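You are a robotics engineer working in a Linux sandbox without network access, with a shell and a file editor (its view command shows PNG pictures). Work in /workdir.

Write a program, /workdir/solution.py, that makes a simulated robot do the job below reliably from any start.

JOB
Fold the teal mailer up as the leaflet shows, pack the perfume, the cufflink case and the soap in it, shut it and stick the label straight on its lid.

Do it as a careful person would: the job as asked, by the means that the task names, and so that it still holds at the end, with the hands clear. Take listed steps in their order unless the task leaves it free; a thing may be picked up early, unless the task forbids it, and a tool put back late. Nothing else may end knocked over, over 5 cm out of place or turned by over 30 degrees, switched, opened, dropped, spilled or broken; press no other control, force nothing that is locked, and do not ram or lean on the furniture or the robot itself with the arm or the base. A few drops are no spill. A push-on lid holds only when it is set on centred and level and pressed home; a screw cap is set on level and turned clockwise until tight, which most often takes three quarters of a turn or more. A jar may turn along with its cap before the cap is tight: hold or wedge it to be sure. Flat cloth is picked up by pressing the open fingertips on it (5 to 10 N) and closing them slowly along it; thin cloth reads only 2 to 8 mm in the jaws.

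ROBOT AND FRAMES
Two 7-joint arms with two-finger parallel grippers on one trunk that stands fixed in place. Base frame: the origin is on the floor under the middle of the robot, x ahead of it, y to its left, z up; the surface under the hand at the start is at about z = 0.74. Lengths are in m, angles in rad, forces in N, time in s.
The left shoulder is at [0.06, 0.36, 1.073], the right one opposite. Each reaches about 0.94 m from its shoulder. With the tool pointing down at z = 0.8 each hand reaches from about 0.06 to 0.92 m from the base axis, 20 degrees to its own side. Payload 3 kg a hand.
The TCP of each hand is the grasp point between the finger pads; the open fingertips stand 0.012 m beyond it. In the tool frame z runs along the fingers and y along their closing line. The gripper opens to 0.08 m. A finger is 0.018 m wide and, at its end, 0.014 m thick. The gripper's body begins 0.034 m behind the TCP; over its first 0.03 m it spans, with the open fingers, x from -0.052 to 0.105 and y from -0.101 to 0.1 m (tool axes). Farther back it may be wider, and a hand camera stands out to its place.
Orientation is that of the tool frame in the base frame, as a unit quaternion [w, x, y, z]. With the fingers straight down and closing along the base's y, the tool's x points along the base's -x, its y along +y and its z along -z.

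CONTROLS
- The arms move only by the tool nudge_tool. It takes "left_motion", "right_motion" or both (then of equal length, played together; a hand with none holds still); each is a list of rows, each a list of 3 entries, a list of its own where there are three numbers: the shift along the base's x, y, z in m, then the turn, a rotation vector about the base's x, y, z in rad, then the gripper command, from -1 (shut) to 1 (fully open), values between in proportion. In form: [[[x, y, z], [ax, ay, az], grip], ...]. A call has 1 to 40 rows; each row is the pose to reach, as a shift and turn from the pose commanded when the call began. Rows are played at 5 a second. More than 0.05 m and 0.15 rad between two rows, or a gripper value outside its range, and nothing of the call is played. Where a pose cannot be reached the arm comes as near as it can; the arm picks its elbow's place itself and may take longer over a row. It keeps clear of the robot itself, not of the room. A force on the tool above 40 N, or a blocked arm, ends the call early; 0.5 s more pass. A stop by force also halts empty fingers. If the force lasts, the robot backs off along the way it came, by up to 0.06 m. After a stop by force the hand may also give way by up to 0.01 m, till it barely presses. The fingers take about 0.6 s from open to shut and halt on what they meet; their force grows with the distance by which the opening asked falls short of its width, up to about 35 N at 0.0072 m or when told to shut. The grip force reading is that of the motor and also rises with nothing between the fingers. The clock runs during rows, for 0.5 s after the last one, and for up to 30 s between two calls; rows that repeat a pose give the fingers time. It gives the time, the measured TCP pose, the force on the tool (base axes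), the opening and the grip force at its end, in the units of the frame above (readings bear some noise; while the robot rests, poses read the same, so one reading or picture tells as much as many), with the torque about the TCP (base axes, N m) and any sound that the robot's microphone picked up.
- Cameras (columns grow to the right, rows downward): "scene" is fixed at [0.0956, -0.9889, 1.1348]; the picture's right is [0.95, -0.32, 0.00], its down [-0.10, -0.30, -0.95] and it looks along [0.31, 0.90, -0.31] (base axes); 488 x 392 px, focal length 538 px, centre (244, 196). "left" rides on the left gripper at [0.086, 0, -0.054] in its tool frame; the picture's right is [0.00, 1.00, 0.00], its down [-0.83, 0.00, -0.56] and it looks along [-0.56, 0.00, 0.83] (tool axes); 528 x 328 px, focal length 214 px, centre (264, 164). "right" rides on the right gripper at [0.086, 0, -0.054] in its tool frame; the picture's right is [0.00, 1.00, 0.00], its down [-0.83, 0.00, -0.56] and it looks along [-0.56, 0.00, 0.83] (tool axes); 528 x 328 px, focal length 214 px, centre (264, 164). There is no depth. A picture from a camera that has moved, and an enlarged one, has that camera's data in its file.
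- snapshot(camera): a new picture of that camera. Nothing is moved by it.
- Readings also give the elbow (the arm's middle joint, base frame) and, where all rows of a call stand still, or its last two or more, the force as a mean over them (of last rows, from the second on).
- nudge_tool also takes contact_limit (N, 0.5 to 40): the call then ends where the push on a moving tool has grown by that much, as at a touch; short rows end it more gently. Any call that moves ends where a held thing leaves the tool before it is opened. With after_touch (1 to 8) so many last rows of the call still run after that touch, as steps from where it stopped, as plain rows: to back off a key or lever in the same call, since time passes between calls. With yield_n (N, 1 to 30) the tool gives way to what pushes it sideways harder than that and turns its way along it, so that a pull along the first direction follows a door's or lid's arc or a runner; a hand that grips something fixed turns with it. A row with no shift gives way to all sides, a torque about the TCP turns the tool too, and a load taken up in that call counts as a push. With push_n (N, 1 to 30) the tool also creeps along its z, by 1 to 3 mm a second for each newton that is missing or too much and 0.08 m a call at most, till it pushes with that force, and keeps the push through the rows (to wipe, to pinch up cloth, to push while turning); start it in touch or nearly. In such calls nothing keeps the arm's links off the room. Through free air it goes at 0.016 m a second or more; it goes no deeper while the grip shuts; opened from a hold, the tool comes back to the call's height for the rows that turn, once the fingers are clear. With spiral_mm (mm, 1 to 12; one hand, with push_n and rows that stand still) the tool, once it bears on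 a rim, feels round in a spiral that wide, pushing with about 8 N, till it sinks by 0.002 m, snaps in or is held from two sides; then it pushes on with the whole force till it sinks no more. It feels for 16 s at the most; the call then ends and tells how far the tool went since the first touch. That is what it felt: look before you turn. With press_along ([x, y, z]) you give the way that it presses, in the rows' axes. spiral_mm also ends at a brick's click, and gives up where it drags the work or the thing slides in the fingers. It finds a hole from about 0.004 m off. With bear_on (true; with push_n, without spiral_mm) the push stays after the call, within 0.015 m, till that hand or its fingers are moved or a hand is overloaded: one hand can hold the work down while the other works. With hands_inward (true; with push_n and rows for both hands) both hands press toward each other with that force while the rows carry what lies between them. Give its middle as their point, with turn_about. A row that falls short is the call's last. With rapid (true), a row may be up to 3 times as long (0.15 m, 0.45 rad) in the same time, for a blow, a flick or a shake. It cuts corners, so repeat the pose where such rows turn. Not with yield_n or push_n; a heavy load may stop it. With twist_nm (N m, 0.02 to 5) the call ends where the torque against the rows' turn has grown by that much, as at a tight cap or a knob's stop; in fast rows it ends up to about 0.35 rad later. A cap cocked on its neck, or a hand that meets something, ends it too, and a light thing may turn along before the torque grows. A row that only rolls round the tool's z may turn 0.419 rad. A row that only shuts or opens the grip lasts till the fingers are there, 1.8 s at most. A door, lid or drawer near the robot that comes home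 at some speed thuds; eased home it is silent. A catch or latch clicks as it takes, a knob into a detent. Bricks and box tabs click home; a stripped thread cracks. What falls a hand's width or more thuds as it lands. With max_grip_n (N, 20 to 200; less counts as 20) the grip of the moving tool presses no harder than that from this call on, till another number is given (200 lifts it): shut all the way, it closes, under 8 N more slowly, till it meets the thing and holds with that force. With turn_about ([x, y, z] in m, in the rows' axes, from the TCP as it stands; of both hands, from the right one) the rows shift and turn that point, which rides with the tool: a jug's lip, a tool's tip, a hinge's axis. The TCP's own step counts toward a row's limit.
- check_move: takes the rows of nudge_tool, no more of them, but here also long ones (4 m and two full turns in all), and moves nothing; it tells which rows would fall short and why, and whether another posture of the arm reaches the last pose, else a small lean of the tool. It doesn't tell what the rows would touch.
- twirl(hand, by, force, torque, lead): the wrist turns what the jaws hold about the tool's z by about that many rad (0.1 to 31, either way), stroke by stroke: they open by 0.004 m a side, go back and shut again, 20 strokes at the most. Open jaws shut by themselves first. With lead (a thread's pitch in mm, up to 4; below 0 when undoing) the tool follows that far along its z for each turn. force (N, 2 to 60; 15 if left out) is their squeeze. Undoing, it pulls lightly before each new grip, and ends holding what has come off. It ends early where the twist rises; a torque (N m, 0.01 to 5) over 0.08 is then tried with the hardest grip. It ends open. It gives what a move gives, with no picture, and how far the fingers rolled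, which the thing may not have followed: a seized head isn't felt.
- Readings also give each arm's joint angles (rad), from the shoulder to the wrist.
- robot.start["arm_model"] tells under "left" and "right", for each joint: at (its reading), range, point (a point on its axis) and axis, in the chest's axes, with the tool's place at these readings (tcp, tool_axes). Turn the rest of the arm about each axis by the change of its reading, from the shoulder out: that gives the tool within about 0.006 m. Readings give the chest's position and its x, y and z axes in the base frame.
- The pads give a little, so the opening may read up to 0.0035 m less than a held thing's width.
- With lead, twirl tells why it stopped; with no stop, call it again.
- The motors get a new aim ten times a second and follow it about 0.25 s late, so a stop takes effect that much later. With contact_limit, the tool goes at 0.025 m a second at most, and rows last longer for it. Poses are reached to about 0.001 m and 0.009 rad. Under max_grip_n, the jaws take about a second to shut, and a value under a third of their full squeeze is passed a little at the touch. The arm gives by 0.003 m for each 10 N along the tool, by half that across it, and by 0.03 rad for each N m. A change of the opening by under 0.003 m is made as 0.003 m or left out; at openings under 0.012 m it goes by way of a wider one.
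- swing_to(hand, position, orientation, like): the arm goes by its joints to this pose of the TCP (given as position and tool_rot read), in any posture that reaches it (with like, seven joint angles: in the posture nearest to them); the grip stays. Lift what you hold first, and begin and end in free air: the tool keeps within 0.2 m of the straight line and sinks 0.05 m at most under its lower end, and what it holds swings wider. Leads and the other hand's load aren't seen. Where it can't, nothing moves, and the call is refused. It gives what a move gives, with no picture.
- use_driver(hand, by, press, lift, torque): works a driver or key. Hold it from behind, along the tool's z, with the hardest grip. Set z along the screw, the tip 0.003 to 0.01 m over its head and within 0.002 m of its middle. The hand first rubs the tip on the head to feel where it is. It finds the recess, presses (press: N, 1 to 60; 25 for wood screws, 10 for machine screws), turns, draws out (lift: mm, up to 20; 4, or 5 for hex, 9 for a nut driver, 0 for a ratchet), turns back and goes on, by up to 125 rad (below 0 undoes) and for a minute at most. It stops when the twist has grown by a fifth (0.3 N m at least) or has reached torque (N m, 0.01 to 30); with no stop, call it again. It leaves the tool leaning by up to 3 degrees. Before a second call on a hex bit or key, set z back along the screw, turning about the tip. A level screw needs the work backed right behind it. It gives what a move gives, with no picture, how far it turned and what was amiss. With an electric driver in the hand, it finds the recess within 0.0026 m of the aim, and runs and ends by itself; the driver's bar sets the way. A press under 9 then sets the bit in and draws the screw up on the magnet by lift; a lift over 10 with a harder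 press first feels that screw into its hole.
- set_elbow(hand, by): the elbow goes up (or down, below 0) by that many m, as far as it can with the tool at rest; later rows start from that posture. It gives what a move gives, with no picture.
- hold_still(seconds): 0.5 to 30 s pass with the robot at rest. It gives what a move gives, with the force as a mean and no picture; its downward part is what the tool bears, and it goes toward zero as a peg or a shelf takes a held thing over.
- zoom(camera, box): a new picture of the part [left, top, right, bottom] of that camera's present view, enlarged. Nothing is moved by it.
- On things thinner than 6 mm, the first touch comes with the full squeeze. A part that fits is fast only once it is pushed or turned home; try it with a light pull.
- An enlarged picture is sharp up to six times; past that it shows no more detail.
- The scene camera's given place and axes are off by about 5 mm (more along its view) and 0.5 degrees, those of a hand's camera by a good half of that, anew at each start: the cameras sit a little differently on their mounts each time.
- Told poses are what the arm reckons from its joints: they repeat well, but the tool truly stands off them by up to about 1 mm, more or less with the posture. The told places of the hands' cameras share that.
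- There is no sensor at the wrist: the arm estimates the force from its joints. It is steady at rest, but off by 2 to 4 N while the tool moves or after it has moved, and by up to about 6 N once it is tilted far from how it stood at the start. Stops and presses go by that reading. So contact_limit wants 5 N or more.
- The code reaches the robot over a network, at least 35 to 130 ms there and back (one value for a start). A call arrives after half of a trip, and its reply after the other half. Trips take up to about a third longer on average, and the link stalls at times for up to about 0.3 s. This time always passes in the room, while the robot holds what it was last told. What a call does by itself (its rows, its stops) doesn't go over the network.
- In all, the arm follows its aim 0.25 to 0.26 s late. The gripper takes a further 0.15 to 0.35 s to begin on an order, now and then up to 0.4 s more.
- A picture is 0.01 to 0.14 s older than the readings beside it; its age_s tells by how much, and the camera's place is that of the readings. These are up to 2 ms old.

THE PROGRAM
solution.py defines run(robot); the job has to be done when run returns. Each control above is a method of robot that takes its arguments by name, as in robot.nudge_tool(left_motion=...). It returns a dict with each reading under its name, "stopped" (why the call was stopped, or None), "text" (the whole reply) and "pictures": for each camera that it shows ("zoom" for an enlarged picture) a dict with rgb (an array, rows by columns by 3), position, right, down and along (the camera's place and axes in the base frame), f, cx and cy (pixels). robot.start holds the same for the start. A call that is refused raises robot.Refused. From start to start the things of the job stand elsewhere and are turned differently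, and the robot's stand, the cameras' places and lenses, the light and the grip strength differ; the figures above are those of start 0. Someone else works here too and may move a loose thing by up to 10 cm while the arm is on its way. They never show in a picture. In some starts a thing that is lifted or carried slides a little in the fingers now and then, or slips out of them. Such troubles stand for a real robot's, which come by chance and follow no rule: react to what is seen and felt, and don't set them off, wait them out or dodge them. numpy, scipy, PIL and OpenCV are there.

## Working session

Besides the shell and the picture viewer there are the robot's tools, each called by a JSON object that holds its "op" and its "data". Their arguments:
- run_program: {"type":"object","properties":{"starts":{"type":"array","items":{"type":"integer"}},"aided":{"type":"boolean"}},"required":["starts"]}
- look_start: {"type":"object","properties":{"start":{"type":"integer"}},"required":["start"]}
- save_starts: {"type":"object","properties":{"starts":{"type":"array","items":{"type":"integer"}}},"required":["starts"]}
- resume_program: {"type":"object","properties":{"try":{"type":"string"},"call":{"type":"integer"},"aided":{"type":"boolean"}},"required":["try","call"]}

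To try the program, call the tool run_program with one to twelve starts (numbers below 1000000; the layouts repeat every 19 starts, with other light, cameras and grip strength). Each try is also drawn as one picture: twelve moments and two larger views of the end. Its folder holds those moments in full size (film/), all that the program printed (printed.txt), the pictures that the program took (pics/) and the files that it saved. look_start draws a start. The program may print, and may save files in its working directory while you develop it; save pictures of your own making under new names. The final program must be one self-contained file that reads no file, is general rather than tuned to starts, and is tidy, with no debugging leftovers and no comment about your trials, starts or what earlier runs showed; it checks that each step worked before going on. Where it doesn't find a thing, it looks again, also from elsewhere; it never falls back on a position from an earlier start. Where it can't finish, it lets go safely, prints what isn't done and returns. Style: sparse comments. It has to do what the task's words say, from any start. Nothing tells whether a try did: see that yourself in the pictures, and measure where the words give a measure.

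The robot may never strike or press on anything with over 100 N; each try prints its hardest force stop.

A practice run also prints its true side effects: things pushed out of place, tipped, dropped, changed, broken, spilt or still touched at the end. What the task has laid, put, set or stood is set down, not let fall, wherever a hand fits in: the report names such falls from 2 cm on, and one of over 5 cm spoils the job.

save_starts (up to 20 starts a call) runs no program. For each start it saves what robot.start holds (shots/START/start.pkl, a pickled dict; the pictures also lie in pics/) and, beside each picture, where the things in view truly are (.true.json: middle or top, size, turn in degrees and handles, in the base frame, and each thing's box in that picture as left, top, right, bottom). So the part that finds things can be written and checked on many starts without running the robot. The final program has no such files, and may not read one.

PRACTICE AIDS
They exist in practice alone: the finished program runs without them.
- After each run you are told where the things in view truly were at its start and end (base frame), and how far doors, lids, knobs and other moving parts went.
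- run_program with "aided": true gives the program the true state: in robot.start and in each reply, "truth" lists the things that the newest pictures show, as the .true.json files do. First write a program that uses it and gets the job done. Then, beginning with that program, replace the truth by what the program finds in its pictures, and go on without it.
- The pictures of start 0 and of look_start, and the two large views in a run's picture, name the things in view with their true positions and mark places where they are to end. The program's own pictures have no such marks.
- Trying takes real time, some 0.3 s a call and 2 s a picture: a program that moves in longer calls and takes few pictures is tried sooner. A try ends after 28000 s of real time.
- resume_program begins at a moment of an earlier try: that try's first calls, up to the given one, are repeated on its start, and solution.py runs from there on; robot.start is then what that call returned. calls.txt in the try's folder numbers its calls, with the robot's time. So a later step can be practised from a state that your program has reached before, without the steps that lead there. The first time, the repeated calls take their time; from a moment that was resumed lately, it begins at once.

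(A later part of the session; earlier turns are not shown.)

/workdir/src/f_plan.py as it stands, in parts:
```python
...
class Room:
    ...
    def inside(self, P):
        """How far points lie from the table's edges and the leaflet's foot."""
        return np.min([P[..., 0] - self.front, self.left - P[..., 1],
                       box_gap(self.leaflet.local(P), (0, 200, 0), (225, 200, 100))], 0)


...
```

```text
truly, at the start (base frame, m): teal mailer middle [0.519, -0.127, 0.741], turned -106.0 degrees; perfume middle [0.67, 0.195, 0.751], turned -120.0 degrees; teal mailer inside top [0.523, -0.128, 0.743], turned -106.0 degrees; cufflink case middle [0.512, 0.173, 0.75], turned -55.0 degrees; soap middle [0.465, 0.291, 0.749], turned -179.0 degrees; label middle [0.64, -0.405, 0.815], turned -120.0 degrees; teal mailer right outer wall middle [0.485, -0.243, 0.741], turned to -0.0 degrees (shut 90.0, open 0.0); teal mailer right wall top middle [0.475, -0.276, 0.741], turned to 0.0 degrees (shut 90.0, open 0.0); teal mailer right inner wall middle [0.466, -0.308, 0.741], turned to 0.0 degrees (shut 90.0, open 0.0); teal mailer right back ear middle [0.572, -0.261, 0.741], turned to 0.0 degrees (shut 90.0, open 0.0); teal mailer right front ear middle [0.402, -0.211, 0.741], turned to -0.0 degrees (shut 90.0, open 0.0); teal mailer back wall middle [0.605, -0.152, 0.741], turned to -0.0 degrees (shut 90.0, open 0.0); teal mailer front wall middle [0.433, -0.102, 0.741], turned to 0.0 degrees (shut 90.0, open 0.0); teal mailer right lid wing middle [0.661, -0.275, 0.741], turned to 0.0 degrees (shut 90.0, open 0.0); teal mailer lid middle [0.689, -0.176, 0.741], turned to -0.0 degrees (shut 90.0, open 0.0); label feeder middle [0.676, -0.426, 0.777], turned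 -120.0 degrees
truly, at the end (base frame, m): label middle [0.498, 0.019, 0.802], turned -86.0 degrees; teal mailer right wall top middle [0.496, -0.033, 0.803], turned to 78.6 degrees (shut 90.0, open 0.0); teal mailer left wall top middle [0.485, 0.142, 0.803], turned to 77.5 degrees (shut 90.0, open 0.0); teal mailer right outer wall middle [0.496, -0.036, 0.772], turned to 89.7 degrees (shut 90.0, open 0.0); teal mailer right lid wing middle [0.496, -0.024, 0.778], turned to 90.6 degrees (shut 90.0, open 0.0); teal mailer left outer wall middle [0.485, 0.146, 0.772], turned to 89.7 degrees (shut 90.0, open 0.0); teal mailer right inner wall middle [0.496, -0.029, 0.774], turned to 100.6 degrees (shut 90.0, open 0.0); teal mailer left inner wall middle [0.485, 0.138, 0.774], turned to 101.6 degrees (shut 90.0, open 0.0); teal mailer lid middle [0.491, 0.055, 0.8], turned to 91.5 degrees (shut 90.0, open 0.0); teal mailer front wall middle [0.431, 0.051, 0.772], turned to 89.6 degrees (shut 90.0, open 0.0); label feeder middle [0.676, -0.425, 0.777], turned -120.0 degrees
truly, parts that move: teal mailer right outer wall turns from 90 (shut) to 0 (open) degrees: -0 at the start, -0 to 90.5 on the way, 89.7 at the end; teal mailer right wall top turns from 90 (shut) to 0 (open) degrees: 0 at the start, -0.1 to 80.1 on the way, 78.6 at the end; teal mailer right inner wall turns from 90 (shut) to 0 (open) degrees: 0 at the start, 0 to 136.4 on the way, 100.6 at the end; teal mailer right back ear turns from 90 (shut) to 0 (open) degrees: 0 at the start, -15.9 to 91.2 on the way, 89.5 at the end; teal mailer right front ear turns from 90 (shut) to 0 (open) degrees: -0 at the start, -20.3 to 92 on the way, 89.5 at the end; teal mailer back wall turns from 90 (shut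) to 0 (open) degrees: -0 at the start, -0 to 143.4 on the way, 90.8 at the end; teal mailer front wall turns from 90 (shut) to 0 (open) degrees: 0 at the start, 0 to 143.7 on the way, 89.6 at the end; teal mailer right lid wing turns from 90 (shut) to 0 (open) degrees: 0 at the start, 0 to 160.2 on the way, 90.6 at the end

start 194: the program ran to its end; ended at 892 s after 434 calls; force stops 0; side effects: none; picture: runs/108_start194/film.png
truly, at the start (base frame, m): teal mailer middle [0.533, 0.03, 0.741], turned -21.0 degrees; perfume middle [0.394, 0.252, 0.751], turned -120.0 degrees; teal mailer inside top [0.534, 0.034, 0.743], turned -21.0 degrees; cufflink case middle [0.685, 0.363, 0.75], turned -68.0 degrees; soap middle [0.534, 0.372, 0.749], turned -71.0 degrees; label middle [0.535, -0.272, 0.815], turned -118.0 degrees; teal mailer left front ear middle [0.395, -0.011, 0.741], turned to -0.0 degrees (shut 90.0, open 0.0); teal mailer front wall middle [0.501, -0.053, 0.741], turned to 0.0 degrees (shut 90.0, open 0.0); teal mailer left lid wing middle [0.502, 0.233, 0.741], turned to 0.0 degrees (shut 90.0, open 0.0); teal mailer left outer wall middle [0.42, 0.074, 0.741], turned to -0.0 degrees (shut 90.0, open 0.0); teal mailer left wall top middle [0.388, 0.086, 0.741], turned to 0.0 degrees (shut 90.0, open 0.0); teal mailer left back ear middle [0.459, 0.154, 0.741], turned to 0.0 degrees (shut 90.0, open 0.0); teal mailer left inner wall middle [0.357, 0.098, 0.741], turned to 0.0 degrees (shut 90.0, open 0.0); teal mailer tuck flap middle [0.628, 0.274, 0.741], turned to -0.0 degrees (shut 90.0, open 0.0); teal mailer lid middle [0.597, 0.196, 0.741], turned to -0.0 degrees (shut 90.0, open 0.0); teal mailer right front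 ear middle [0.607, -0.093, 0.741], turned to -0.0 degrees (shut 90.0, open 0.0)
truly, at the end (base frame, m): label middle [0.457, 0.083, 0.802], turned -89.0 degrees; teal mailer right wall top middle [0.457, 0.03, 0.803], turned to 78.5 degrees (shut 90.0, open 0.0); teal mailer left wall top middle [0.447, 0.205, 0.803], turned to 77.7 degrees (shut 90.0, open 0.0); teal mailer right outer wall middle [0.458, 0.027, 0.772], turned to 89.7 degrees (shut 90.0, open 0.0); teal mailer right lid wing middle [0.458, 0.039, 0.778], turned to 91.2 degrees (shut 90.0, open 0.0); teal mailer left outer wall middle [0.447, 0.209, 0.772], turned to 89.7 degrees (shut 90.0, open 0.0); teal mailer right inner wall middle [0.457, 0.034, 0.774], turned to 100.6 degrees (shut 90.0, open 0.0); teal mailer left inner wall middle [0.448, 0.202, 0.774], turned to 101.5 degrees (shut 90.0, open 0.0); teal mailer lid middle [0.453, 0.118, 0.8], turned to 91.5 degrees (shut 90.0, open 0.0); teal mailer front wall middle [0.393, 0.115, 0.772], turned to 89.6 degrees (shut 90.0, open 0.0); teal mailer tuck flap middle [0.396, 0.115, 0.771], turned to 88.1 degrees (shut 90.0, open 0.0); teal mailer back wall middle [0.511, 0.121, 0.772], turned to 90.8 degrees (shut 90.0, open 0.0); label feeder middle [0.572, -0.291, 0.777], turned -118.0 degrees
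truly, parts that move: teal mailer left front ear turns from 90 (shut) to 0 (open) degrees: -0 at the start, -26.2 to 90.1 on the way, 89.5 at the end; teal mailer front wall turns from 90 (shut) to 0 (open) degrees: 0 at the start, 0 to 145.9 on the way, 89.6 at the end; teal mailer left lid wing turns from 90 (shut) to 0 (open) degrees: 0 at the start, -14.1 to 160.1 on the way, 90.3 at the end; teal mailer left outer wall turns from 90 (shut) to 0 (open) degrees: -0 at the start, -0 to 90.5 on the way, 89.7 at the end; teal mailer left wall top turns from 90 (shut) to 0 (open) degrees: 0 at the start, 0 to 79.7 on the way, 77.7 at the end; teal mailer left back ear turns from 90 (shut) to 0 (open) degrees: 0 at the start, -20 to 90.6 on the way, 89.5 at the end; teal mailer left inner wall turns from 90 (shut) to 0 (open) degrees: 0 at the start, 0 to 136.4 on the way, 101.5 at the end; teal mailer tuck flap turns from 90 (shut) to 0 (open) degrees: -0 at the start, -1.7 to 104.2 on the way, 88.1 at the end

start 199: the program ran to its end; ended at 994 s after 504 calls; force stops 0; side effects: none; picture: runs/108_start199/film.png
truly, at the start (base frame, m): teal mailer middle [0.521, 0.024, 0.741], turned -122.0 degrees; perfume middle [0.691, 0.272, 0.751], turned 139.0 degrees; teal mailer inside top [0.525, 0.022, 0.743], turned -122.0 degrees; cufflink case middle [0.472, 0.348, 0.75], turned -145.0 degrees; soap middle [0.726, 0.109, 0.749], turned -31.0 degrees; label middle [0.534, -0.399, 0.815], turned -60.0 degrees; teal mailer right lid wing middle [0.62, -0.156, 0.741], turned to 0.0 degrees (shut 90.0, open 0.0); teal mailer lid middle [0.672, -0.069, 0.741], turned to -0.0 degrees (shut 90.0, open 0.0); teal mailer tuck flap middle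 [0.744, -0.113, 0.741], turned to -0.0 degrees (shut 90.0, open 0.0); teal mailer right back ear middle [0.537, -0.119, 0.741], turned to 0.0 degrees (shut 90.0, open 0.0); teal mailer back wall middle [0.598, -0.023, 0.741], turned to -0.0 degrees (shut 90.0, open 0.0); label feeder middle [0.569, -0.378, 0.777], turned -60.0 degrees; teal mailer left inner wall middle [0.621, 0.185, 0.741], turned to 0.0 degrees (shut 90.0, open 0.0); teal mailer left lid wing middle [0.727, 0.017, 0.741], turned to 0.0 degrees (shut 90.0, open 0.0); teal mailer right outer wall middle [0.458, -0.079, 0.741], turned to -0.0 degrees (shut 90.0, open 0.0); teal mailer right wall top middle [0.44, -0.108, 0.741], turned to 0.0 degrees (shut 90.0, open 0.0)
truly, at the end (base frame, m): label middle [0.582, 0.06, 0.802], turned -87.0 degrees; teal mailer left wall top middle [0.571, 0.18, 0.803], turned to 77.5 degrees (shut 90.0, open 0.0); teal mailer right wall top middle [0.581, 0.005, 0.803], turned to 79.5 degrees (shut 90.0, open 0.0); teal mailer left outer wall middle [0.571, 0.183, 0.772], turned to 89.7 degrees (shut 90.0, open 0.0); teal mailer right outer wall middle [0.581, 0.001, 0.772], turned to 89.6 degrees (shut 90.0, open 0.0); teal mailer right lid wing middle [0.581, 0.013, 0.778], turned to 90.8 degrees (shut 90.0, open 0.0); teal mailer left inner wall middle [0.571, 0.176, 0.774], turned to 101.7 degrees (shut 90.0, open 0.0); teal mailer right inner wall middle [0.581, 0.008, 0.774], turned to 99.7 degrees (shut 90.0, open 0.0); teal mailer lid middle [0.577, 0.092, 0.8], turned to 91.5 degrees (shut 90.0, open 0.0); teal mailer front wall middle [0.517, 0.089, 0.772], turned to 89.7 degrees (shut 90.0, open 0.0); teal mailer back wall middle [0.635, 0.095,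 0.772], turned to 90.8 degrees (shut 90.0, open 0.0); label feeder middle [0.569, -0.378, 0.777], turned -61.0 degrees; leaflet middle [0.904, 0.274, 0.873], turned -99.0 degrees
truly, parts that move: teal mailer right lid wing turns from 90 (shut) to 0 (open) degrees: 0 at the start, 0 to 159.6 on the way, 90.8 at the end; teal mailer lid turns from 90 (shut) to 0 (open) degrees: -0 at the start, -1.9 to 91.5 on the way, 91.5 at the end; teal mailer tuck flap turns from 90 (shut) to 0 (open) degrees: -0 at the start, -0.6 to 104.6 on the way, 88 at the end; teal mailer right back ear turns from 90 (shut) to 0 (open) degrees: 0 at the start, -18.1 to 90.2 on the way, 89.5 at the end; teal mailer back wall turns from 90 (shut) to 0 (open) degrees: -0 at the start, -0 to 144.3 on the way, 90.8 at the end; teal mailer left inner wall turns from 90 (shut) to 0 (open) degrees: 0 at the start, 0 to 135.1 on the way, 101.7 at the end; teal mailer left lid wing turns from 90 (shut) to 0 (open) degrees: 0 at the start, -14.1 to 159.6 on the way, 90.7 at the end; teal mailer right outer wall turns from 90 (shut) to 0 (open) degrees: -0 at the start, -0 to 90.5 on the way, 89.6 at the end
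```

```bash
cd /workdir && cp solution.py dev/final_v3.py && for d in runs/108_*; do echo $d: $(cat $d/printed.txt); done; ls runs/108_start182 runs/108_start182/film; for d in runs/108_*; do echo $d $(grep -n -i "stop" $d/calls.txt | cut -c1-260); done
```

```text
runs/108_start182:
runs/108_start183:
runs/108_start184:
runs/108_start185:
runs/108_start186:
runs/108_start187:
runs/108_start188:
runs/108_start189:
runs/108_start194:
runs/108_start197:
runs/108_start199:
runs/108_start219:
runs/108_start182:
calls.txt
film
film.png
pics
printed.txt
solution.py

runs/108_start182/film:
00_0s.png
01_35s.png
02_69s.png
03_94s.png
04_141s.png
05_207s.png
06_296s.png
07_410s.png
08_565s.png
09_661s.png
10_779s.png
11_919s.png
runs/108_start182
runs/108_start183
runs/108_start184
runs/108_start185
runs/108_start186
runs/108_start187
runs/108_start188
runs/108_start189
runs/108_start194
runs/108_start197
runs/108_start199
runs/108_start219
```

```bash
cd /workdir && head -5 runs/108_start189/calls.txt | cut -c1-300; ls runs/108_start189/pics | wc -l; python3 - <<'E'
from PIL import Image,ImageDraw
import glob
ds=sorted(glob.glob('runs/108_*'))
im=Image.open(ds[0]+'/film.png');print(im.size)
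print(Image.open(sorted(glob.glob(ds[0]+'/film/*'))[-1]).size)
E
```

```text
1 1.8 s nudge_tool
2 1.9 s snapshot
3 2.1 s snapshot
4 5.3 s nudge_tool
5 5.5 s snapshot
246
(1280, 1000)
(640, 400)
```

View /workdir/runs/108_start189/film.png

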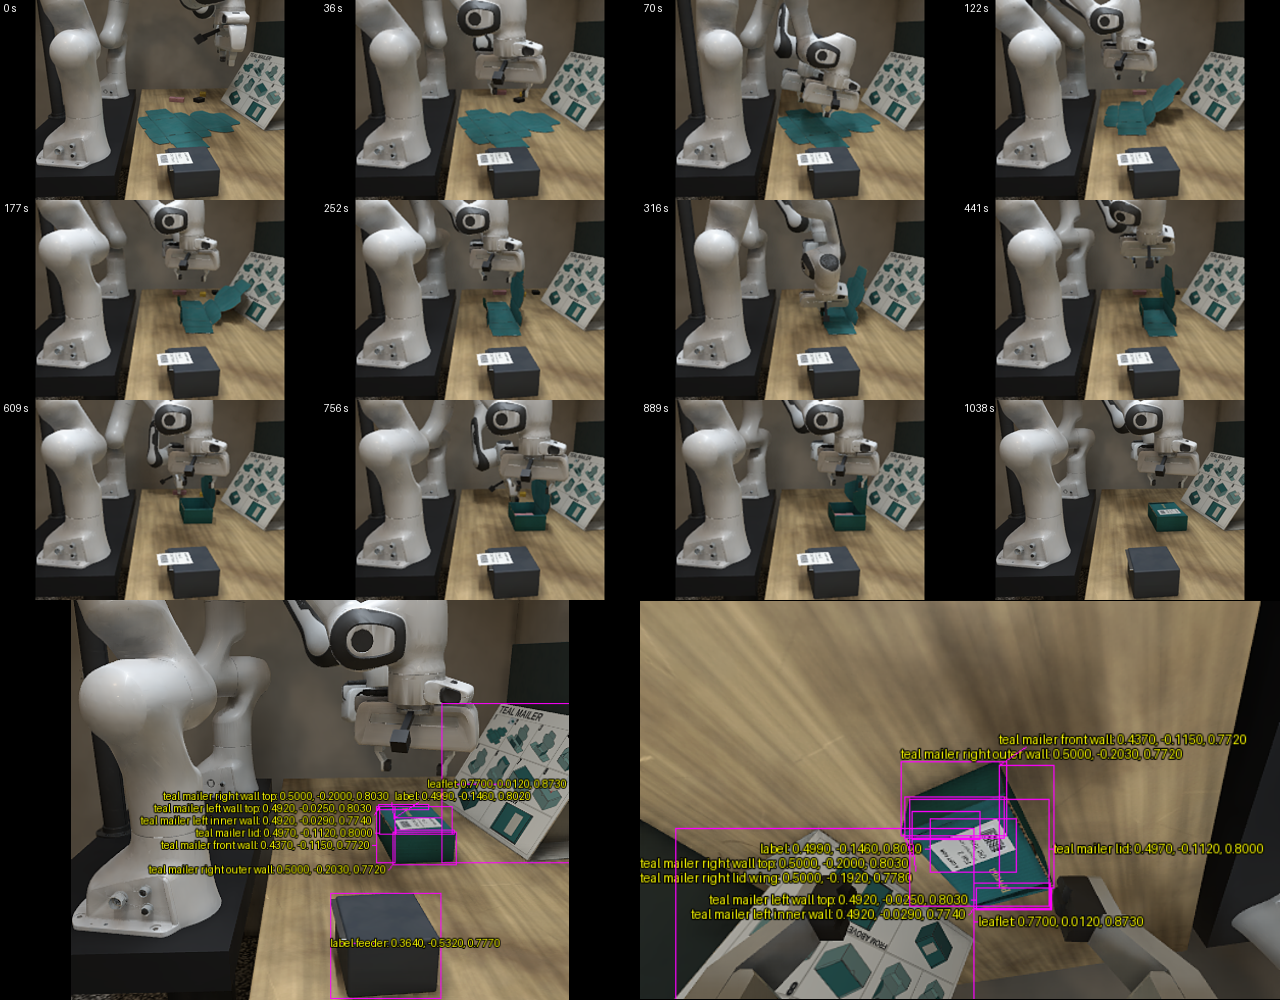

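```bash
cd /workdir && ls runs/108_start189/pics | tail -70 | grep png | tr '\n' ' '; cat runs/108_start189/pics/$(ls runs/108_start189/pics | grep json | tail -1); tail -150 runs/108_start189/calls.txt | awk '{printf "%s:%s:%s ",$1,$2,substr($4,1,3)}'
```

```text
420_left.png 423_right.png 427_left.png 430_left.png 436_right.png 442_left.png 443_right.png 445_left.png 448_right.png 452_left.png 455_left.png 461_right.png 467_left.png 468_right.png 470_left.png 473_right.png 483_left.png 484_right.png 486_left.png 489_right.png 499_left.png 500_right.png 502_left.png 505_right.png 519_left.png 520_right.png 522_left.png 527_right.png 531_right.png 539_left.png 541_left.png 556_left.png 557_right.png 559_left.png 563_right.png {"position": [0.4457, -0.3781, 0.86], "right": [-0.9846, 0.1748, -0.0016], "down": [0.0609, 0.3518, 0.9341], "along": [0.1639, 0.9196, -0.357], "f": 213.6, "cx": 264.0, "cy": 164.0, "age_s": 0.109}360:708.3:nud 361:712.3:nud 362:712.4:sna 363:715.9:nud 364:719.5:nud 365:721.8:nud 366:724.4:nud 367:727.8:nud 368:727.9:sna 369:728.0:sna 370:730.6:nud 371:730.7:sna 372:733.2:nud 373:735.6:nud 374:735.7:sna 375:738.2:nud 376:741.8:nud 377:743.3:nud 378:743.4:sna 379:745.0:nud 380:746.5:nud 381:746.6:sna 382:749.1:nud 383:750.8:nud 384:751.8:nud 385:756.2:nud 386:756.3:sna 387:760.6:nud 388:764.2:nud 389:766.5:nud 390:768.5:nud 391:771.2:nud 392:771.3:sna 393:771.5:sna 394:773.9:nud 395:774.0:sna 396:776.5:nud 397:779.1:nud 398:779.3:sna 399:781.7:nud 400:784.9:nud 401:786.4:nud 402:786.5:sna 403:788.1:nud 404:789.7:nud 405:789.8:sna 406:792.3:nud 407:794.0:nud 408:795.1:nud 409:799.0:nud 410:799.1:sna 411:803.4:nud 412:807.1:nud 413:809.3:nud 414:811.4:nud 415:814.1:nud 416:814.2:sna 417:814.4:sna 418:816.9:nud 419:817.0:sna 420:819.5:nud 421:821.9:nud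 422:822.1:sna 423:824.5:nud 424:830.0:nud 425:833.4:nud 426:836.7:nud 427:841.5:nud 428:843.4:nud 429:846.4:nud 430:851.8:nud 431:852.0:sna 432:852.1:sna 433:854.6:nud 434:854.7:sna 435:857.2:nud 436:859.6:nud 437:859.7:sna 438:862.2:nud 439:867.8:nud 440:870.8:nud 441:874.0:nud 442:878.8:nud 443:880.6:nud 444:883.9:nud 445:889.3:nud 446:889.5:sna 447:889.6:sna 448:892.0:nud 449:892.2:sna 450:894.7:nud 451:897.1:nud 452:897.2:sna 453:899.7:nud 454:905.9:nud 455:911.8:nud 456:913.4:nud 457:918.0:nud 458:920.1:nud 459:926.1:nud 460:928.1:nud 461:929.8:nud 462:937.6:nud 463:940.9:nud 464:946.1:nud 465:946.2:sna 466:946.4:sna 467:948.6:nud 468:948.8:sna 469:950.6:nud 470:952.6:swi 471:954.8:nud 472:956.9:swi 473:957.0:sna 474:958.9:nud 475:962.3:nud 476:963.4:nud 477:963.5:sna 478:966.3:nud 479:967.9:nud 480:971.5:nud 481:974.0:nud 482:975.0:nud 483:979.9:nud 484:980.9:nud 485:981.0:sna 486:982.1:nud 487:982.2:sna 488:983.2:nud 489:989.8:nud 490:991.8:nud 491:994.0:nud 492:998.1:nud 493:1000.1:nud 494:1001.4:nud 495:1010.1:nud 496:1018.7:nud 497:1020.1:nud 498:1021.2:nud 499:1024.2:nud 500:1026.9:swi 501:1027.0:sna 502:1027.2:sna 503:1029.5:nud 504:1029.6:sna 505:1031.5:nud 506:1033.6:swi 507:1035.8:nud 508:1036.0:sna 509:1037.8:nud 
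```

```bash
cd /workdir && cat > /tmp/inside.py <<'E'
import sys,glob,json,numpy as np
from PIL import Image,ImageDraw
ds=sorted(glob.glob(f'runs/{sys.argv[1]}_*'))
W,H=210,170
out=Image.new('RGB',(W*6,H*2*((len(ds)+5)//6)))
for k,d in enumerate(ds):
    ps=sorted(glob.glob(d+'/pics/*.png'))
    # looks = left,right,left,right in a row; the one before the lid is shut is the third from the end
    names=[p.split('_')[-1][0] for p in ps];num=[int(p.split('/')[-1][:3]) for p in ps]
    looks=[i for i in range(len(ps)-3) if names[i:i+4]==list('lrlr') and num[i+1]-num[i]==1 and num[i+2]-num[i+1]<=3]
    for r,(i,box) in enumerate(((looks[-5]+2,(130,40,400,258)),(looks[-1]+1,(130,60,400,278)))):
        im=Image.open(ps[i]).convert('RGB').crop(box).resize((W,H));ImageDraw.Draw(im).text((2,2),d.split('start')[1],fill='yellow')
        out.paste(im,(W*(k%6),H*(2*(k//6)+r)))
out.save('/tmp/inside.png')
E
python3 /tmp/inside.py 108
```

```text
(no output)
```

View /tmp/inside.png

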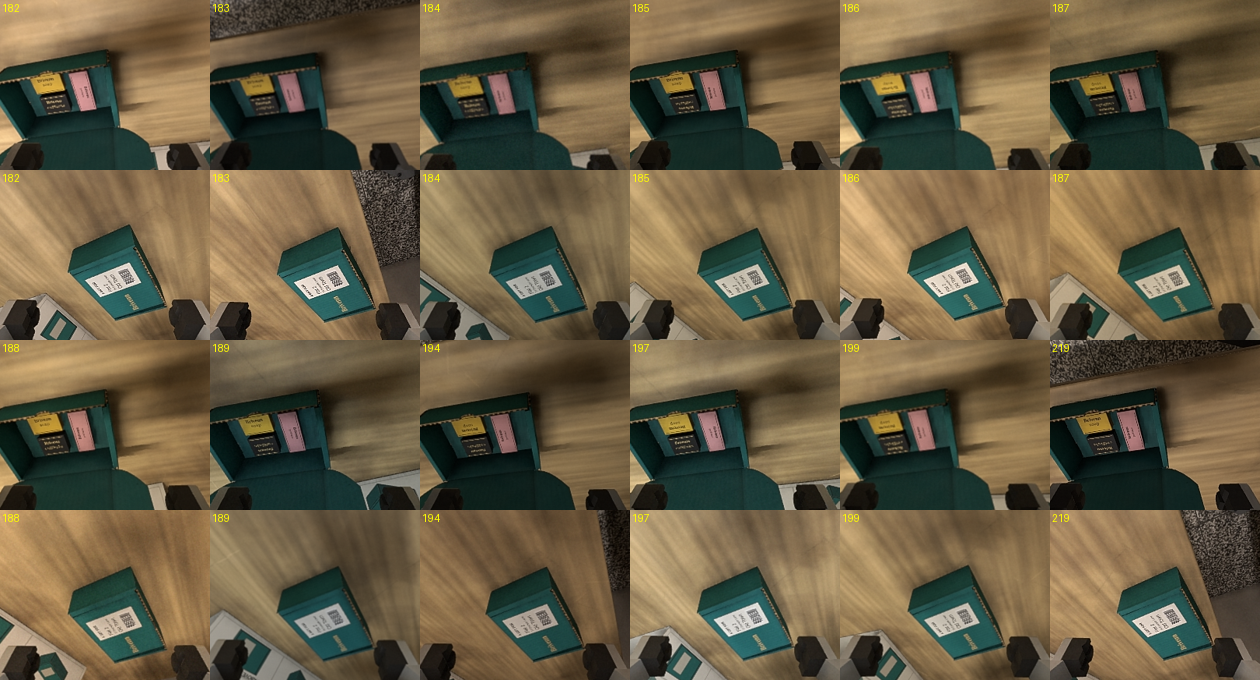

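```bash
cd /workdir; cmp solution.py dev/final_v3.py
```

```text
(no output)
```

{"op": "run_program", "data": {"starts": [190,191,192,193,195,196,198,238,202,218,203,216]}}

```text
start 190: the program ran to its end; ended at 977 s after 495 calls; force stops 1, the hardest at 40 N; side effects: none; picture: runs/109_start190/film.png
truly, at the start (base frame, m): teal mailer middle [0.419, -0.301, 0.741], turned 7.0 degrees; perfume middle [0.419, 0.184, 0.751], turned 131.0 degrees; teal mailer inside top [0.419, -0.297, 0.743], turned 7.0 degrees; cufflink case middle [0.527, 0.257, 0.75], turned 150.0 degrees; soap middle [0.303, 0.082, 0.749], turned 170.0 degrees; label middle [0.382, -0.506, 0.815], turned -86.0 degrees; leaflet middle [0.734, 0.062, 0.873], turned -84.0 degrees; teal mailer front wall middle [0.43, -0.39, 0.741], turned to 0.0 degrees (shut 90.0, open 0.0); label feeder middle [0.422, -0.503, 0.777], turned -86.0 degrees; teal mailer right front ear middle [0.542, -0.376, 0.741], turned to -0.0 degrees (shut 90.0, open 0.0); teal mailer right outer wall middle [0.54, -0.287, 0.741], turned to -0.0 degrees (shut 90.0, open 0.0); teal mailer right wall top middle [0.573, -0.283, 0.741], turned to 0.0 degrees (shut 90.0, open 0.0); teal mailer back wall middle [0.408, -0.212, 0.741], turned to -0.0 degrees (shut 90.0, open 0.0); teal mailer right back ear middle [0.521, -0.2, 0.741], turned to 0.0 degrees (shut 90.0, open 0.0); teal mailer right inner wall middle [0.606, -0.279, 0.741], turned to 0.0 degrees (shut 90.0, open 0.0); teal mailer left front ear middle [0.317, -0.402, 0.741], turned to -0.0 degrees (shut 90.0, open 0.0)
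truly, at the end (base frame, m): label middle [0.451, -0.071, 0.802], turned -87.0 degrees; teal mailer right wall top middle [0.45, -0.125, 0.803], turned to 78.4 degrees (shut 90.0, open 0.0); teal mailer left wall top middle [0.441, 0.051, 0.803], turned to 77.6 degrees (shut 90.0, open 0.0); teal mailer right outer wall middle [0.45, -0.128, 0.772], turned to 89.7 degrees (shut 90.0, open 0.0); teal mailer right lid wing middle [0.45, -0.116, 0.778], turned to 91.6 degrees (shut 90.0, open 0.0); teal mailer left outer wall middle [0.441, 0.054, 0.772], turned to 89.7 degrees (shut 90.0, open 0.0); teal mailer right inner wall middle [0.449, -0.121, 0.774], turned to 100.8 degrees (shut 90.0, open 0.0); teal mailer left inner wall middle [0.441, 0.047, 0.774], turned to 101.6 degrees (shut 90.0, open 0.0); teal mailer lid middle [0.446, -0.037, 0.8], turned to 91.5 degrees (shut 90.0, open 0.0); teal mailer front wall middle [0.386, -0.04, 0.772], turned to 89.6 degrees (shut 90.0, open 0.0); teal mailer back wall middle [0.504, -0.034, 0.772], turned to 90.8 degrees (shut 90.0, open 0.0); label feeder middle [0.422, -0.503, 0.777], turned -86.0 degrees; leaflet middle [0.734, 0.062, 0.873], turned -84.0 degrees
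truly, parts that move: teal mailer front wall turns from 90 (shut) to 0 (open) degrees: 0 at the start, 0 to 146.7 on the way, 89.6 at the end; teal mailer right front ear turns from 90 (shut) to 0 (open) degrees: -0 at the start, -27.9 to 90.1 on the way, 89.5 at the end; teal mailer right outer wall turns from 90 (shut) to 0 (open) degrees: -0 at the start, -0 to 90.5 on the way, 89.7 at the end; teal mailer right wall top turns from 90 (shut) to 0 (open) degrees: 0 at the start, -0.1 to 80 on the way, 78.4 at the end; teal mailer back wall turns from 90 (shut) to 0 (open) degrees: -0 at the start, -0 to 144.3 on the way, 90.8 at the end; teal mailer right back ear turns from 90 (shut) to 0 (open) degrees: 0 at the start, -18.1 to 90.1 on the way, 89.5 at the end; teal mailer right inner wall turns from 90 (shut) to 0 (open) degrees: 0 at the start, 0 to 136.6 on the way, 100.8 at the end; teal mailer left front ear turns from 90 (shut) to 0 (open) degrees: -0 at the start, -27.9 to 90 on the way, 89.5 at the end

start 191: the program ran to its end; ended at 933 s after 451 calls; force stops 1, the hardest at 41 N; side effects: none; picture: runs/109_start191/film.png
truly, at the start (base frame, m): teal mailer middle [0.399, -0.193, 0.741], turned -82.0 degrees; perfume middle [0.403, 0.169, 0.751], turned -85.0 degrees; teal mailer inside top [0.403, -0.192, 0.743], turned -82.0 degrees; cufflink case middle [0.504, 0.202, 0.75], turned -155.0 degrees; soap middle [0.653, 0.077, 0.749], turned 6.0 degrees; label middle [0.524, -0.479, 0.815], turned -85.0 degrees; label feeder middle [0.565, -0.475, 0.777], turned -85.0 degrees; teal mailer right lid wing middle [0.59, -0.268, 0.741], turned to 0.0 degrees (shut 90.0, open 0.0); teal mailer right back ear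 middle [0.503, -0.292, 0.741], turned to 0.0 degrees (shut 90.0, open 0.0); teal mailer right inner wall middle [0.426, -0.379, 0.741], turned to 0.0 degrees (shut 90.0, open 0.0); teal mailer right wall top middle [0.421, -0.346, 0.741], turned to 0.0 degrees (shut 90.0, open 0.0); teal mailer lid middle [0.575, -0.167, 0.741], turned to -0.0 degrees (shut 90.0, open 0.0); teal mailer right outer wall middle [0.417, -0.313, 0.741], turned to -0.0 degrees (shut 90.0, open 0.0); teal mailer back wall middle [0.488, -0.18, 0.741], turned to -0.0 degrees (shut 90.0, open 0.0); teal mailer tuck flap middle [0.658, -0.155, 0.741], turned to -0.0 degrees (shut 90.0, open 0.0); teal mailer left inner wall middle [0.372, -0.006, 0.741], turned to 0.0 degrees (shut 90.0, open 0.0)
truly, at the end (base frame, m): label middle [0.493, 0.035, 0.802], turned -87.0 degrees; teal mailer left wall top middle [0.486, 0.154, 0.803], turned to 77.9 degrees (shut 90.0, open 0.0); teal mailer right wall top middle [0.494, -0.021, 0.803], turned to 78.8 degrees (shut 90.0, open 0.0); teal mailer left outer wall middle [0.486, 0.158, 0.772], turned to 89.7 degrees (shut 90.0, open 0.0); teal mailer right outer wall middle [0.494, -0.024, 0.772], turned to 89.7 degrees (shut 90.0, open 0.0); teal mailer right lid wing middle [0.494, -0.013, 0.778], turned to 90.4 degrees (shut 90.0, open 0.0); teal mailer left inner wall middle [0.486, 0.15, 0.774], turned to 101.3 degrees (shut 90.0, open 0.0); teal mailer right inner wall middle [0.494, -0.017, 0.774], turned to 100.4 degrees (shut 90.0, open 0.0); teal mailer lid middle [0.491, 0.067, 0.8], turned to 91.5 degrees (shut 90.0, open 0.0); teal mailer front wall middle [0.431, 0.064, 0.772], turned to 89.6 degrees (shut 90.0, open 0.0); teal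 mailer back wall middle [0.548, 0.069, 0.772], turned to 90.8 degrees (shut 90.0, open 0.0); leaflet middle [0.818, 0.15, 0.873], turned -92.0 degrees; label feeder middle [0.565, -0.475, 0.777], turned -85.0 degrees
truly, parts that move: teal mailer right lid wing turns from 90 (shut) to 0 (open) degrees: 0 at the start, 0 to 159.5 on the way, 90.4 at the end; teal mailer right back ear turns from 90 (shut) to 0 (open) degrees: 0 at the start, -21 to 90.1 on the way, 89.5 at the end; teal mailer right inner wall turns from 90 (shut) to 0 (open) degrees: 0 at the start, 0 to 132.9 on the way, 100.4 at the end; teal mailer right wall top turns from 90 (shut) to 0 (open) degrees: 0 at the start, -0.1 to 80.3 on the way, 78.8 at the end; teal mailer lid turns from 90 (shut) to 0 (open) degrees: -0 at the start, -2.2 to 91.5 on the way, 91.5 at the end; teal mailer right outer wall turns from 90 (shut) to 0 (open) degrees: -0 at the start, -0 to 90.6 on the way, 89.7 at the end; teal mailer back wall turns from 90 (shut) to 0 (open) degrees: -0 at the start, -0 to 145.4 on the way, 90.8 at the end; teal mailer tuck flap turns from 90 (shut) to 0 (open) degrees: -0 at the start, -1.4 to 105.8 on the way, 88 at the end

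start 192: the program ran to its end; ended at 976 s after 466 calls; force stops 1, the hardest at 47 N; side effects: none; picture: runs/109_start192/film.png
truly, at the start (base frame, m): teal mailer middle [0.49, -0.272, 0.741], turned 72.0 degrees; perfume middle [0.465, 0.142, 0.751], turned -93.0 degrees; teal mailer inside top [0.487, -0.271, 0.743], turned 72.0 degrees; cufflink case middle [0.41, 0.026, 0.75], turned -59.0 degrees; soap middle [0.309, 0.09, 0.749], turned -34.0 degrees; label middle [0.348, -0.549, 0.815], turned -94.0 degrees; teal mailer left outer wall middle [0.452, -0.387, 0.741], turned to -0.0 degrees (shut 90.0, open 0.0); teal mailer left front ear middle [0.538, -0.408, 0.741], turned to -0.0 degrees (shut 90.0, open 0.0); teal mailer left wall top middle [0.441, -0.42, 0.741], turned to 0.0 degrees (shut 90.0, open 0.0); teal mailer left inner wall middle [0.431, -0.451, 0.741], turned to 0.0 degrees (shut 90.0, open 0.0); teal mailer front wall middle [0.575, -0.3, 0.741], turned to 0.0 degrees (shut 90.0, open 0.0); teal mailer left back ear middle [0.371, -0.352, 0.741], turned to 0.0 degrees (shut 90.0, open 0.0); label feeder middle [0.389, -0.551, 0.777], turned -94.0 degrees; teal mailer right inner wall middle [0.55, -0.093, 0.741], turned to 0.0 degrees (shut 90.0, open 0.0); teal mailer back wall middle [0.405, -0.244, 0.741], turned to -0.0 degrees (shut 90.0, open 0.0); teal mailer right wall top middle [0.539, -0.125, 0.741], turned to 0.0 degrees (shut 90.0, open 0.0)
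truly, at the end (base frame, m): label middle [0.462, -0.041, 0.802], turned -86.0 degrees; teal mailer right wall top middle [0.461, -0.095, 0.803], turned to 75.9 degrees (shut 90.0, open 0.0); teal mailer left wall top middle [0.45, 0.08, 0.803], turned to 77.5 degrees (shut 90.0, open 0.0); teal mailer right outer wall middle [0.461, -0.099, 0.772], turned to 89.7 degrees (shut 90.0, open 0.0); teal mailer right lid wing middle [0.461, -0.087, 0.778], turned to 90.8 degrees (shut 90.0, open 0.0); teal mailer right inner wall middle [0.461, -0.092, 0.774], turned to 103.2 degrees (shut 90.0, open 0.0); teal mailer left outer wall middle [0.45, 0.083, 0.772], turned to 89.7 degrees (shut 90.0, open 0.0); teal mailer left inner wall middle [0.45, 0.076, 0.774], turned to 101.7 degrees (shut 90.0, open 0.0); teal mailer lid middle [0.456, -0.008, 0.8], turned to 91.5 degrees (shut 90.0, open 0.0); teal mailer front wall middle [0.397, -0.012, 0.772], turned to 89.6 degrees (shut 90.0, open 0.0); leaflet middle [0.807, -0.102, 0.873], turned -90.0 degrees; label feeder middle [0.389, -0.551, 0.777], turned -94.0 degrees
truly, parts that move: teal mailer left outer wall turns from 90 (shut) to 0 (open) degrees: -0 at the start, -0 to 90.5 on the way, 89.7 at the end; teal mailer left front ear turns from 90 (shut) to 0 (open) degrees: -0 at the start, -27.9 to 90.1 on the way, 89.5 at the end; teal mailer left wall top turns from 90 (shut) to 0 (open) degrees: 0 at the start, 0 to 79.7 on the way, 77.5 at the end; teal mailer left inner wall turns from 90 (shut) to 0 (open) degrees: 0 at the start, 0 to 136.1 on the way, 101.7 at the end; teal mailer front wall turns from 90 (shut) to 0 (open) degrees: 0 at the start, 0 to 146.8 on the way, 89.6 at the end; teal mailer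 left back ear turns from 90 (shut) to 0 (open) degrees: 0 at the start, -18.5 to 91.3 on the way, 89.5 at the end; teal mailer right inner wall turns from 90 (shut) to 0 (open) degrees: 0 at the start, 0 to 135.3 on the way, 103.2 at the end; teal mailer back wall turns from 90 (shut) to 0 (open) degrees: -0 at the start, -0 to 144.5 on the way, 90.8 at the end

start 193: the program ran to its end; ended at 900 s after 441 calls; force stops 1, the hardest at 40 N; side effects: none; picture: runs/109_start193/film.png
truly, at the start (base frame, m): teal mailer middle [0.467, -0.25, 0.741], turned -85.0 degrees; perfume middle [0.579, 0.01, 0.751], turned -45.0 degrees; teal mailer inside top [0.471, -0.25, 0.743], turned -85.0 degrees; cufflink case middle [0.489, 0.081, 0.75], turned 93.0 degrees; soap middle [0.517, 0.198, 0.749], turned -66.0 degrees; label middle [0.635, -0.427, 0.815], turned -89.0 degrees; leaflet middle [0.864, 0.036, 0.873], turned -84.0 degrees; teal mailer right wall top middle [0.481, -0.405, 0.741], turned to 0.0 degrees (shut 90.0, open 0.0); teal mailer right outer wall middle [0.478, -0.371, 0.741], turned to -0.0 degrees (shut 90.0, open 0.0); teal mailer right inner wall middle [0.485, -0.438, 0.741], turned to 0.0 degrees (shut 90.0, open 0.0); teal mailer right front ear middle [0.39, -0.371, 0.741], turned to -0.0 degrees (shut 90.0, open 0.0); teal mailer right back ear middle [0.566, -0.355, 0.741], turned to 0.0 degrees (shut 90.0, open 0.0); label feeder middle [0.676, -0.426, 0.777], turned -89.0 degrees; teal mailer front wall middle [0.379, -0.258, 0.741], turned to 0.0 degrees (shut 90.0, open 0.0); teal mailer back wall middle [0.557, -0.242, 0.741], turned to -0.0 degrees (shut 90.0, open 0.0); teal mailer right lid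 wing middle [0.654, -0.336, 0.741], turned to 0.0 degrees (shut 90.0, open 0.0)
truly, at the end (base frame, m): label middle [0.466, -0.038, 0.802], turned -87.0 degrees; teal mailer right wall top middle [0.465, -0.094, 0.803], turned to 78.2 degrees (shut 90.0, open 0.0); teal mailer left wall top middle [0.459, 0.081, 0.803], turned to 78.4 degrees (shut 90.0, open 0.0); teal mailer right outer wall middle [0.465, -0.097, 0.772], turned to 89.7 degrees (shut 90.0, open 0.0); teal mailer left outer wall middle [0.458, 0.085, 0.772], turned to 89.7 degrees (shut 90.0, open 0.0); teal mailer right lid wing middle [0.466, -0.086, 0.778], turned to 90.6 degrees (shut 90.0, open 0.0); teal mailer right inner wall middle [0.465, -0.09, 0.774], turned to 101.0 degrees (shut 90.0, open 0.0); teal mailer left inner wall middle [0.459, 0.077, 0.774], turned to 100.8 degrees (shut 90.0, open 0.0); teal mailer lid middle [0.463, -0.006, 0.8], turned to 91.5 degrees (shut 90.0, open 0.0); teal mailer front wall middle [0.403, -0.009, 0.772], turned to 89.6 degrees (shut 90.0, open 0.0); teal mailer tuck flap middle [0.406, -0.009, 0.771], turned to 88.0 degrees (shut 90.0, open 0.0); label feeder middle [0.677, -0.426, 0.777], turned -89.0 degrees
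truly, parts that move: teal mailer right wall top turns from 90 (shut) to 0 (open) degrees: 0 at the start, -0.1 to 79.5 on the way, 78.2 at the end; teal mailer right outer wall turns from 90 (shut) to 0 (open) degrees: -0 at the start, -0 to 90.5 on the way, 89.7 at the end; teal mailer right inner wall turns from 90 (shut) to 0 (open) degrees: 0 at the start, 0 to 133.5 on the way, 101 at the end; teal mailer right front ear turns from 90 (shut) to 0 (open) degrees: -0 at the start, -27.9 to 90.1 on the way, 89.5 at the end; teal mailer right back ear turns from 90 (shut) to 0 (open) degrees: 0 at the start, -16.3 to 90.1 on the way, 89.5 at the end; teal mailer front wall turns from 90 (shut) to 0 (open) degrees: 0 at the start, 0 to 146.8 on the way, 89.6 at the end; teal mailer back wall turns from 90 (shut) to 0 (open) degrees: -0 at the start, -0 to 143.5 on the way, 90.8 at the end; teal mailer right lid wing turns from 90 (shut) to 0 (open) degrees: 0 at the start, 0 to 159.7 on the way, 90.6 at the end

start 195: the program ran to its end; ended at 973 s after 468 calls; force stops 1, the hardest at 40 N; side effects: none; picture: runs/109_start195/film.png
truly, at the start (base frame, m): teal mailer middle [0.403, -0.129, 0.741], turned 25.0 degrees; perfume middle [0.445, 0.19, 0.751], turned 85.0 degrees; teal mailer inside top [0.402, -0.125, 0.743], turned 25.0 degrees; cufflink case middle [0.547, 0.139, 0.75], turned -161.0 degrees; soap middle [0.578, 0.264, 0.749], turned -14.0 degrees; label middle [0.438, -0.49, 0.815], turned -55.0 degrees; teal mailer right front ear middle [0.544, -0.161, 0.741], turned to -0.0 degrees (shut 90.0, open 0.0); leaflet middle [0.796, 0.134, 0.873], turned -81.0 degrees; teal mailer front wall middle [0.441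, -0.21, 0.741], turned to 0.0 degrees (shut 90.0, open 0.0); teal mailer right outer wall middle [0.514, -0.078, 0.741], turned to -0.0 degrees (shut 90.0, open 0.0); teal mailer right wall top middle [0.544, -0.064, 0.741], turned to 0.0 degrees (shut 90.0, open 0.0); label feeder middle [0.472, -0.467, 0.777], turned -55.0 degrees; teal mailer right inner wall middle [0.575, -0.05, 0.741], turned to 0.0 degrees (shut 90.0, open 0.0); teal mailer left front ear middle [0.337, -0.257, 0.741], turned to -0.0 degrees (shut 90.0, open 0.0); teal mailer right back ear middle [0.469, -0.001, 0.741], turned to 0.0 degrees (shut 90.0, open 0.0); teal mailer left outer wall middle [0.293, -0.18, 0.741], turned to -0.0 degrees (shut 90.0, open 0.0)
truly, at the end (base frame, m): label middle [0.496, -0.044, 0.802], turned -89.0 degrees; teal mailer right wall top middle [0.495, -0.099, 0.803], turned to 77.9 degrees (shut 90.0, open 0.0); teal mailer left wall top middle [0.49, 0.076, 0.803], turned to 78.0 degrees (shut 90.0, open 0.0); teal mailer right outer wall middle [0.495, -0.102, 0.772], turned to 89.7 degrees (shut 90.0, open 0.0); teal mailer right lid wing middle [0.496, -0.09, 0.778], turned to 92.0 degrees (shut 90.0, open 0.0); teal mailer right inner wall middle [0.495, -0.095, 0.774], turned to 101.3 degrees (shut 90.0, open 0.0); teal mailer left outer wall middle [0.49, 0.079, 0.772], turned to 89.7 degrees (shut 90.0, open 0.0); teal mailer left inner wall middle [0.49, 0.072, 0.774], turned to 101.1 degrees (shut 90.0, open 0.0); teal mailer lid middle [0.494, -0.012, 0.8], turned to 91.5 degrees (shut 90.0, open 0.0); teal mailer front wall middle [0.434, -0.013, 0.772], turned to 89.5 degrees (shut 90.0, open 0.0); teal mailer tuck flap middle [0.437,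 -0.013, 0.771], turned to 88.1 degrees (shut 90.0, open 0.0); teal mailer back wall middle [0.551, -0.01, 0.772], turned to 90.8 degrees (shut 90.0, open 0.0); label feeder middle [0.472, -0.466, 0.777], turned -55.0 degrees; leaflet middle [0.796, 0.134, 0.873], turned -81.0 degrees
truly, parts that move: teal mailer right front ear turns from 90 (shut) to 0 (open) degrees: -0 at the start, -33.5 to 92.9 on the way, 89.5 at the end; teal mailer front wall turns from 90 (shut) to 0 (open) degrees: 0 at the start, 0 to 148.3 on the way, 89.5 at the end; teal mailer right outer wall turns from 90 (shut) to 0 (open) degrees: -0 at the start, -0 to 90.5 on the way, 89.7 at the end; teal mailer right wall top turns from 90 (shut) to 0 (open) degrees: 0 at the start, -0.6 to 79.5 on the way, 77.9 at the end; teal mailer right inner wall turns from 90 (shut) to 0 (open) degrees: 0 at the start, 0 to 137.2 on the way, 101.3 at the end; teal mailer left front ear turns from 90 (shut) to 0 (open) degrees: -0 at the start, -33.5 to 90.2 on the way, 89.5 at the end; teal mailer right back ear turns from 90 (shut) to 0 (open) degrees: 0 at the start, -20.3 to 92.5 on the way, 89.5 at the end; teal mailer left outer wall turns from 90 (shut) to 0 (open) degrees: -0 at the start, -0 to 90.5 on the way, 89.7 at the end

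start 196: the program ran to its end; ended at 845 s after 426 calls; force stops 0; side effects: none; picture: runs/109_start196/film.png
truly, at the start (base frame, m): teal mailer middle [0.433, -0.085, 0.741], turned -94.0 degrees; perfume middle [0.56, 0.192, 0.751], turned -163.0 degrees; teal mailer inside top [0.437, -0.085, 0.743], turned -94.0 degrees; cufflink case middle [0.374, 0.243, 0.75], turned 105.0 degrees; soap middle [0.468, 0.248, 0.749], turned 98.0 degrees; label middle [0.567, -0.399, 0.815], turned -77.0 degrees; teal mailer right back ear middle [0.513, -0.204, 0.741], turned to 0.0 degrees (shut 90.0, open 0.0); teal mailer right lid wing middle [0.604, -0.198, 0.741], turned to 0.0 degrees (shut 90.0, open 0.0); teal mailer back wall middle [0.522, -0.091, 0.741], turned to -0.0 degrees (shut 90.0, open 0.0); teal mailer lid middle [0.61, -0.096, 0.741], turned to -0.0 degrees (shut 90.0, open 0.0); teal mailer right outer wall middle [0.425, -0.206, 0.741], turned to -0.0 degrees (shut 90.0, open 0.0); teal mailer right wall top middle [0.422, -0.24, 0.741], turned to 0.0 degrees (shut 90.0, open 0.0); teal mailer right inner wall middle [0.42, -0.273, 0.741], turned to 0.0 degrees (shut 90.0, open 0.0); label feeder middle [0.606, -0.389, 0.777], turned -77.0 degrees; leaflet middle [0.808, 0.16, 0.873], turned -77.0 degrees; teal mailer tuck flap middle [0.694, -0.102, 0.741], turned to -0.0 degrees (shut 90.0, open 0.0)
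truly, at the end (base frame, m): label middle [0.524, 0.004, 0.802], turned -85.0 degrees; teal mailer right wall top middle [0.526, -0.05, 0.803], turned to 78.3 degrees (shut 90.0, open 0.0); teal mailer left wall top middle [0.512, 0.124, 0.803], turned to 77.2 degrees (shut 90.0, open 0.0); teal mailer right outer wall middle [0.526, -0.054, 0.772], turned to 89.7 degrees (shut 90.0, open 0.0); teal mailer right lid wing middle [0.526, -0.042, 0.778], turned to 91.0 degrees (shut 90.0, open 0.0); teal mailer left outer wall middle [0.512, 0.128, 0.772], turned to 89.7 degrees (shut 90.0, open 0.0); teal mailer right inner wall middle [0.525, -0.047, 0.774], turned to 100.9 degrees (shut 90.0, open 0.0); teal mailer left inner wall middle [0.513, 0.121, 0.774], turned to 101.9 degrees (shut 90.0, open 0.0); teal mailer lid middle [0.52, 0.037, 0.8], turned to 91.5 degrees (shut 90.0, open 0.0); teal mailer front wall middle [0.46, 0.032, 0.772], turned to 89.6 degrees (shut 90.0, open 0.0); teal mailer back wall middle [0.578, 0.041, 0.772], turned to 90.8 degrees (shut 90.0, open 0.0); label feeder middle [0.607, -0.389, 0.777], turned -77.0 degrees; leaflet middle [0.808, 0.16, 0.873], turned -77.0 degrees
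truly, parts that move: teal mailer right back ear turns from 90 (shut) to 0 (open) degrees: 0 at the start, -17.5 to 90.2 on the way, 89.5 at the end; teal mailer right lid wing turns from 90 (shut) to 0 (open) degrees: 0 at the start, 0 to 160.8 on the way, 91 at the end; teal mailer back wall turns from 90 (shut) to 0 (open) degrees: -0 at the start, -0 to 144 on the way, 90.8 at the end; teal mailer lid turns from 90 (shut) to 0 (open) degrees: -0 at the start, -1.8 to 91.5 on the way, 91.5 at the end; teal mailer right outer wall turns from 90 (shut) to 0 (open) degrees: -0 at the start, -0 to 90.5 on the way, 89.7 at the end; teal mailer right wall top turns from 90 (shut) to 0 (open) degrees: 0 at the start, -0.1 to 79.6 on the way, 78.3 at the end; teal mailer right inner wall turns from 90 (shut) to 0 (open) degrees: 0 at the start, 0 to 136.8 on the way, 100.9 at the end; teal mailer tuck flap turns from 90 (shut) to 0 (open) degrees: -0 at the start, -1.6 to 103.1 on the way, 88 at the end

start 198: the program ran to its end; ended at 985 s after 490 calls; force stops 0; side effects: none; picture: runs/109_start198/film.png
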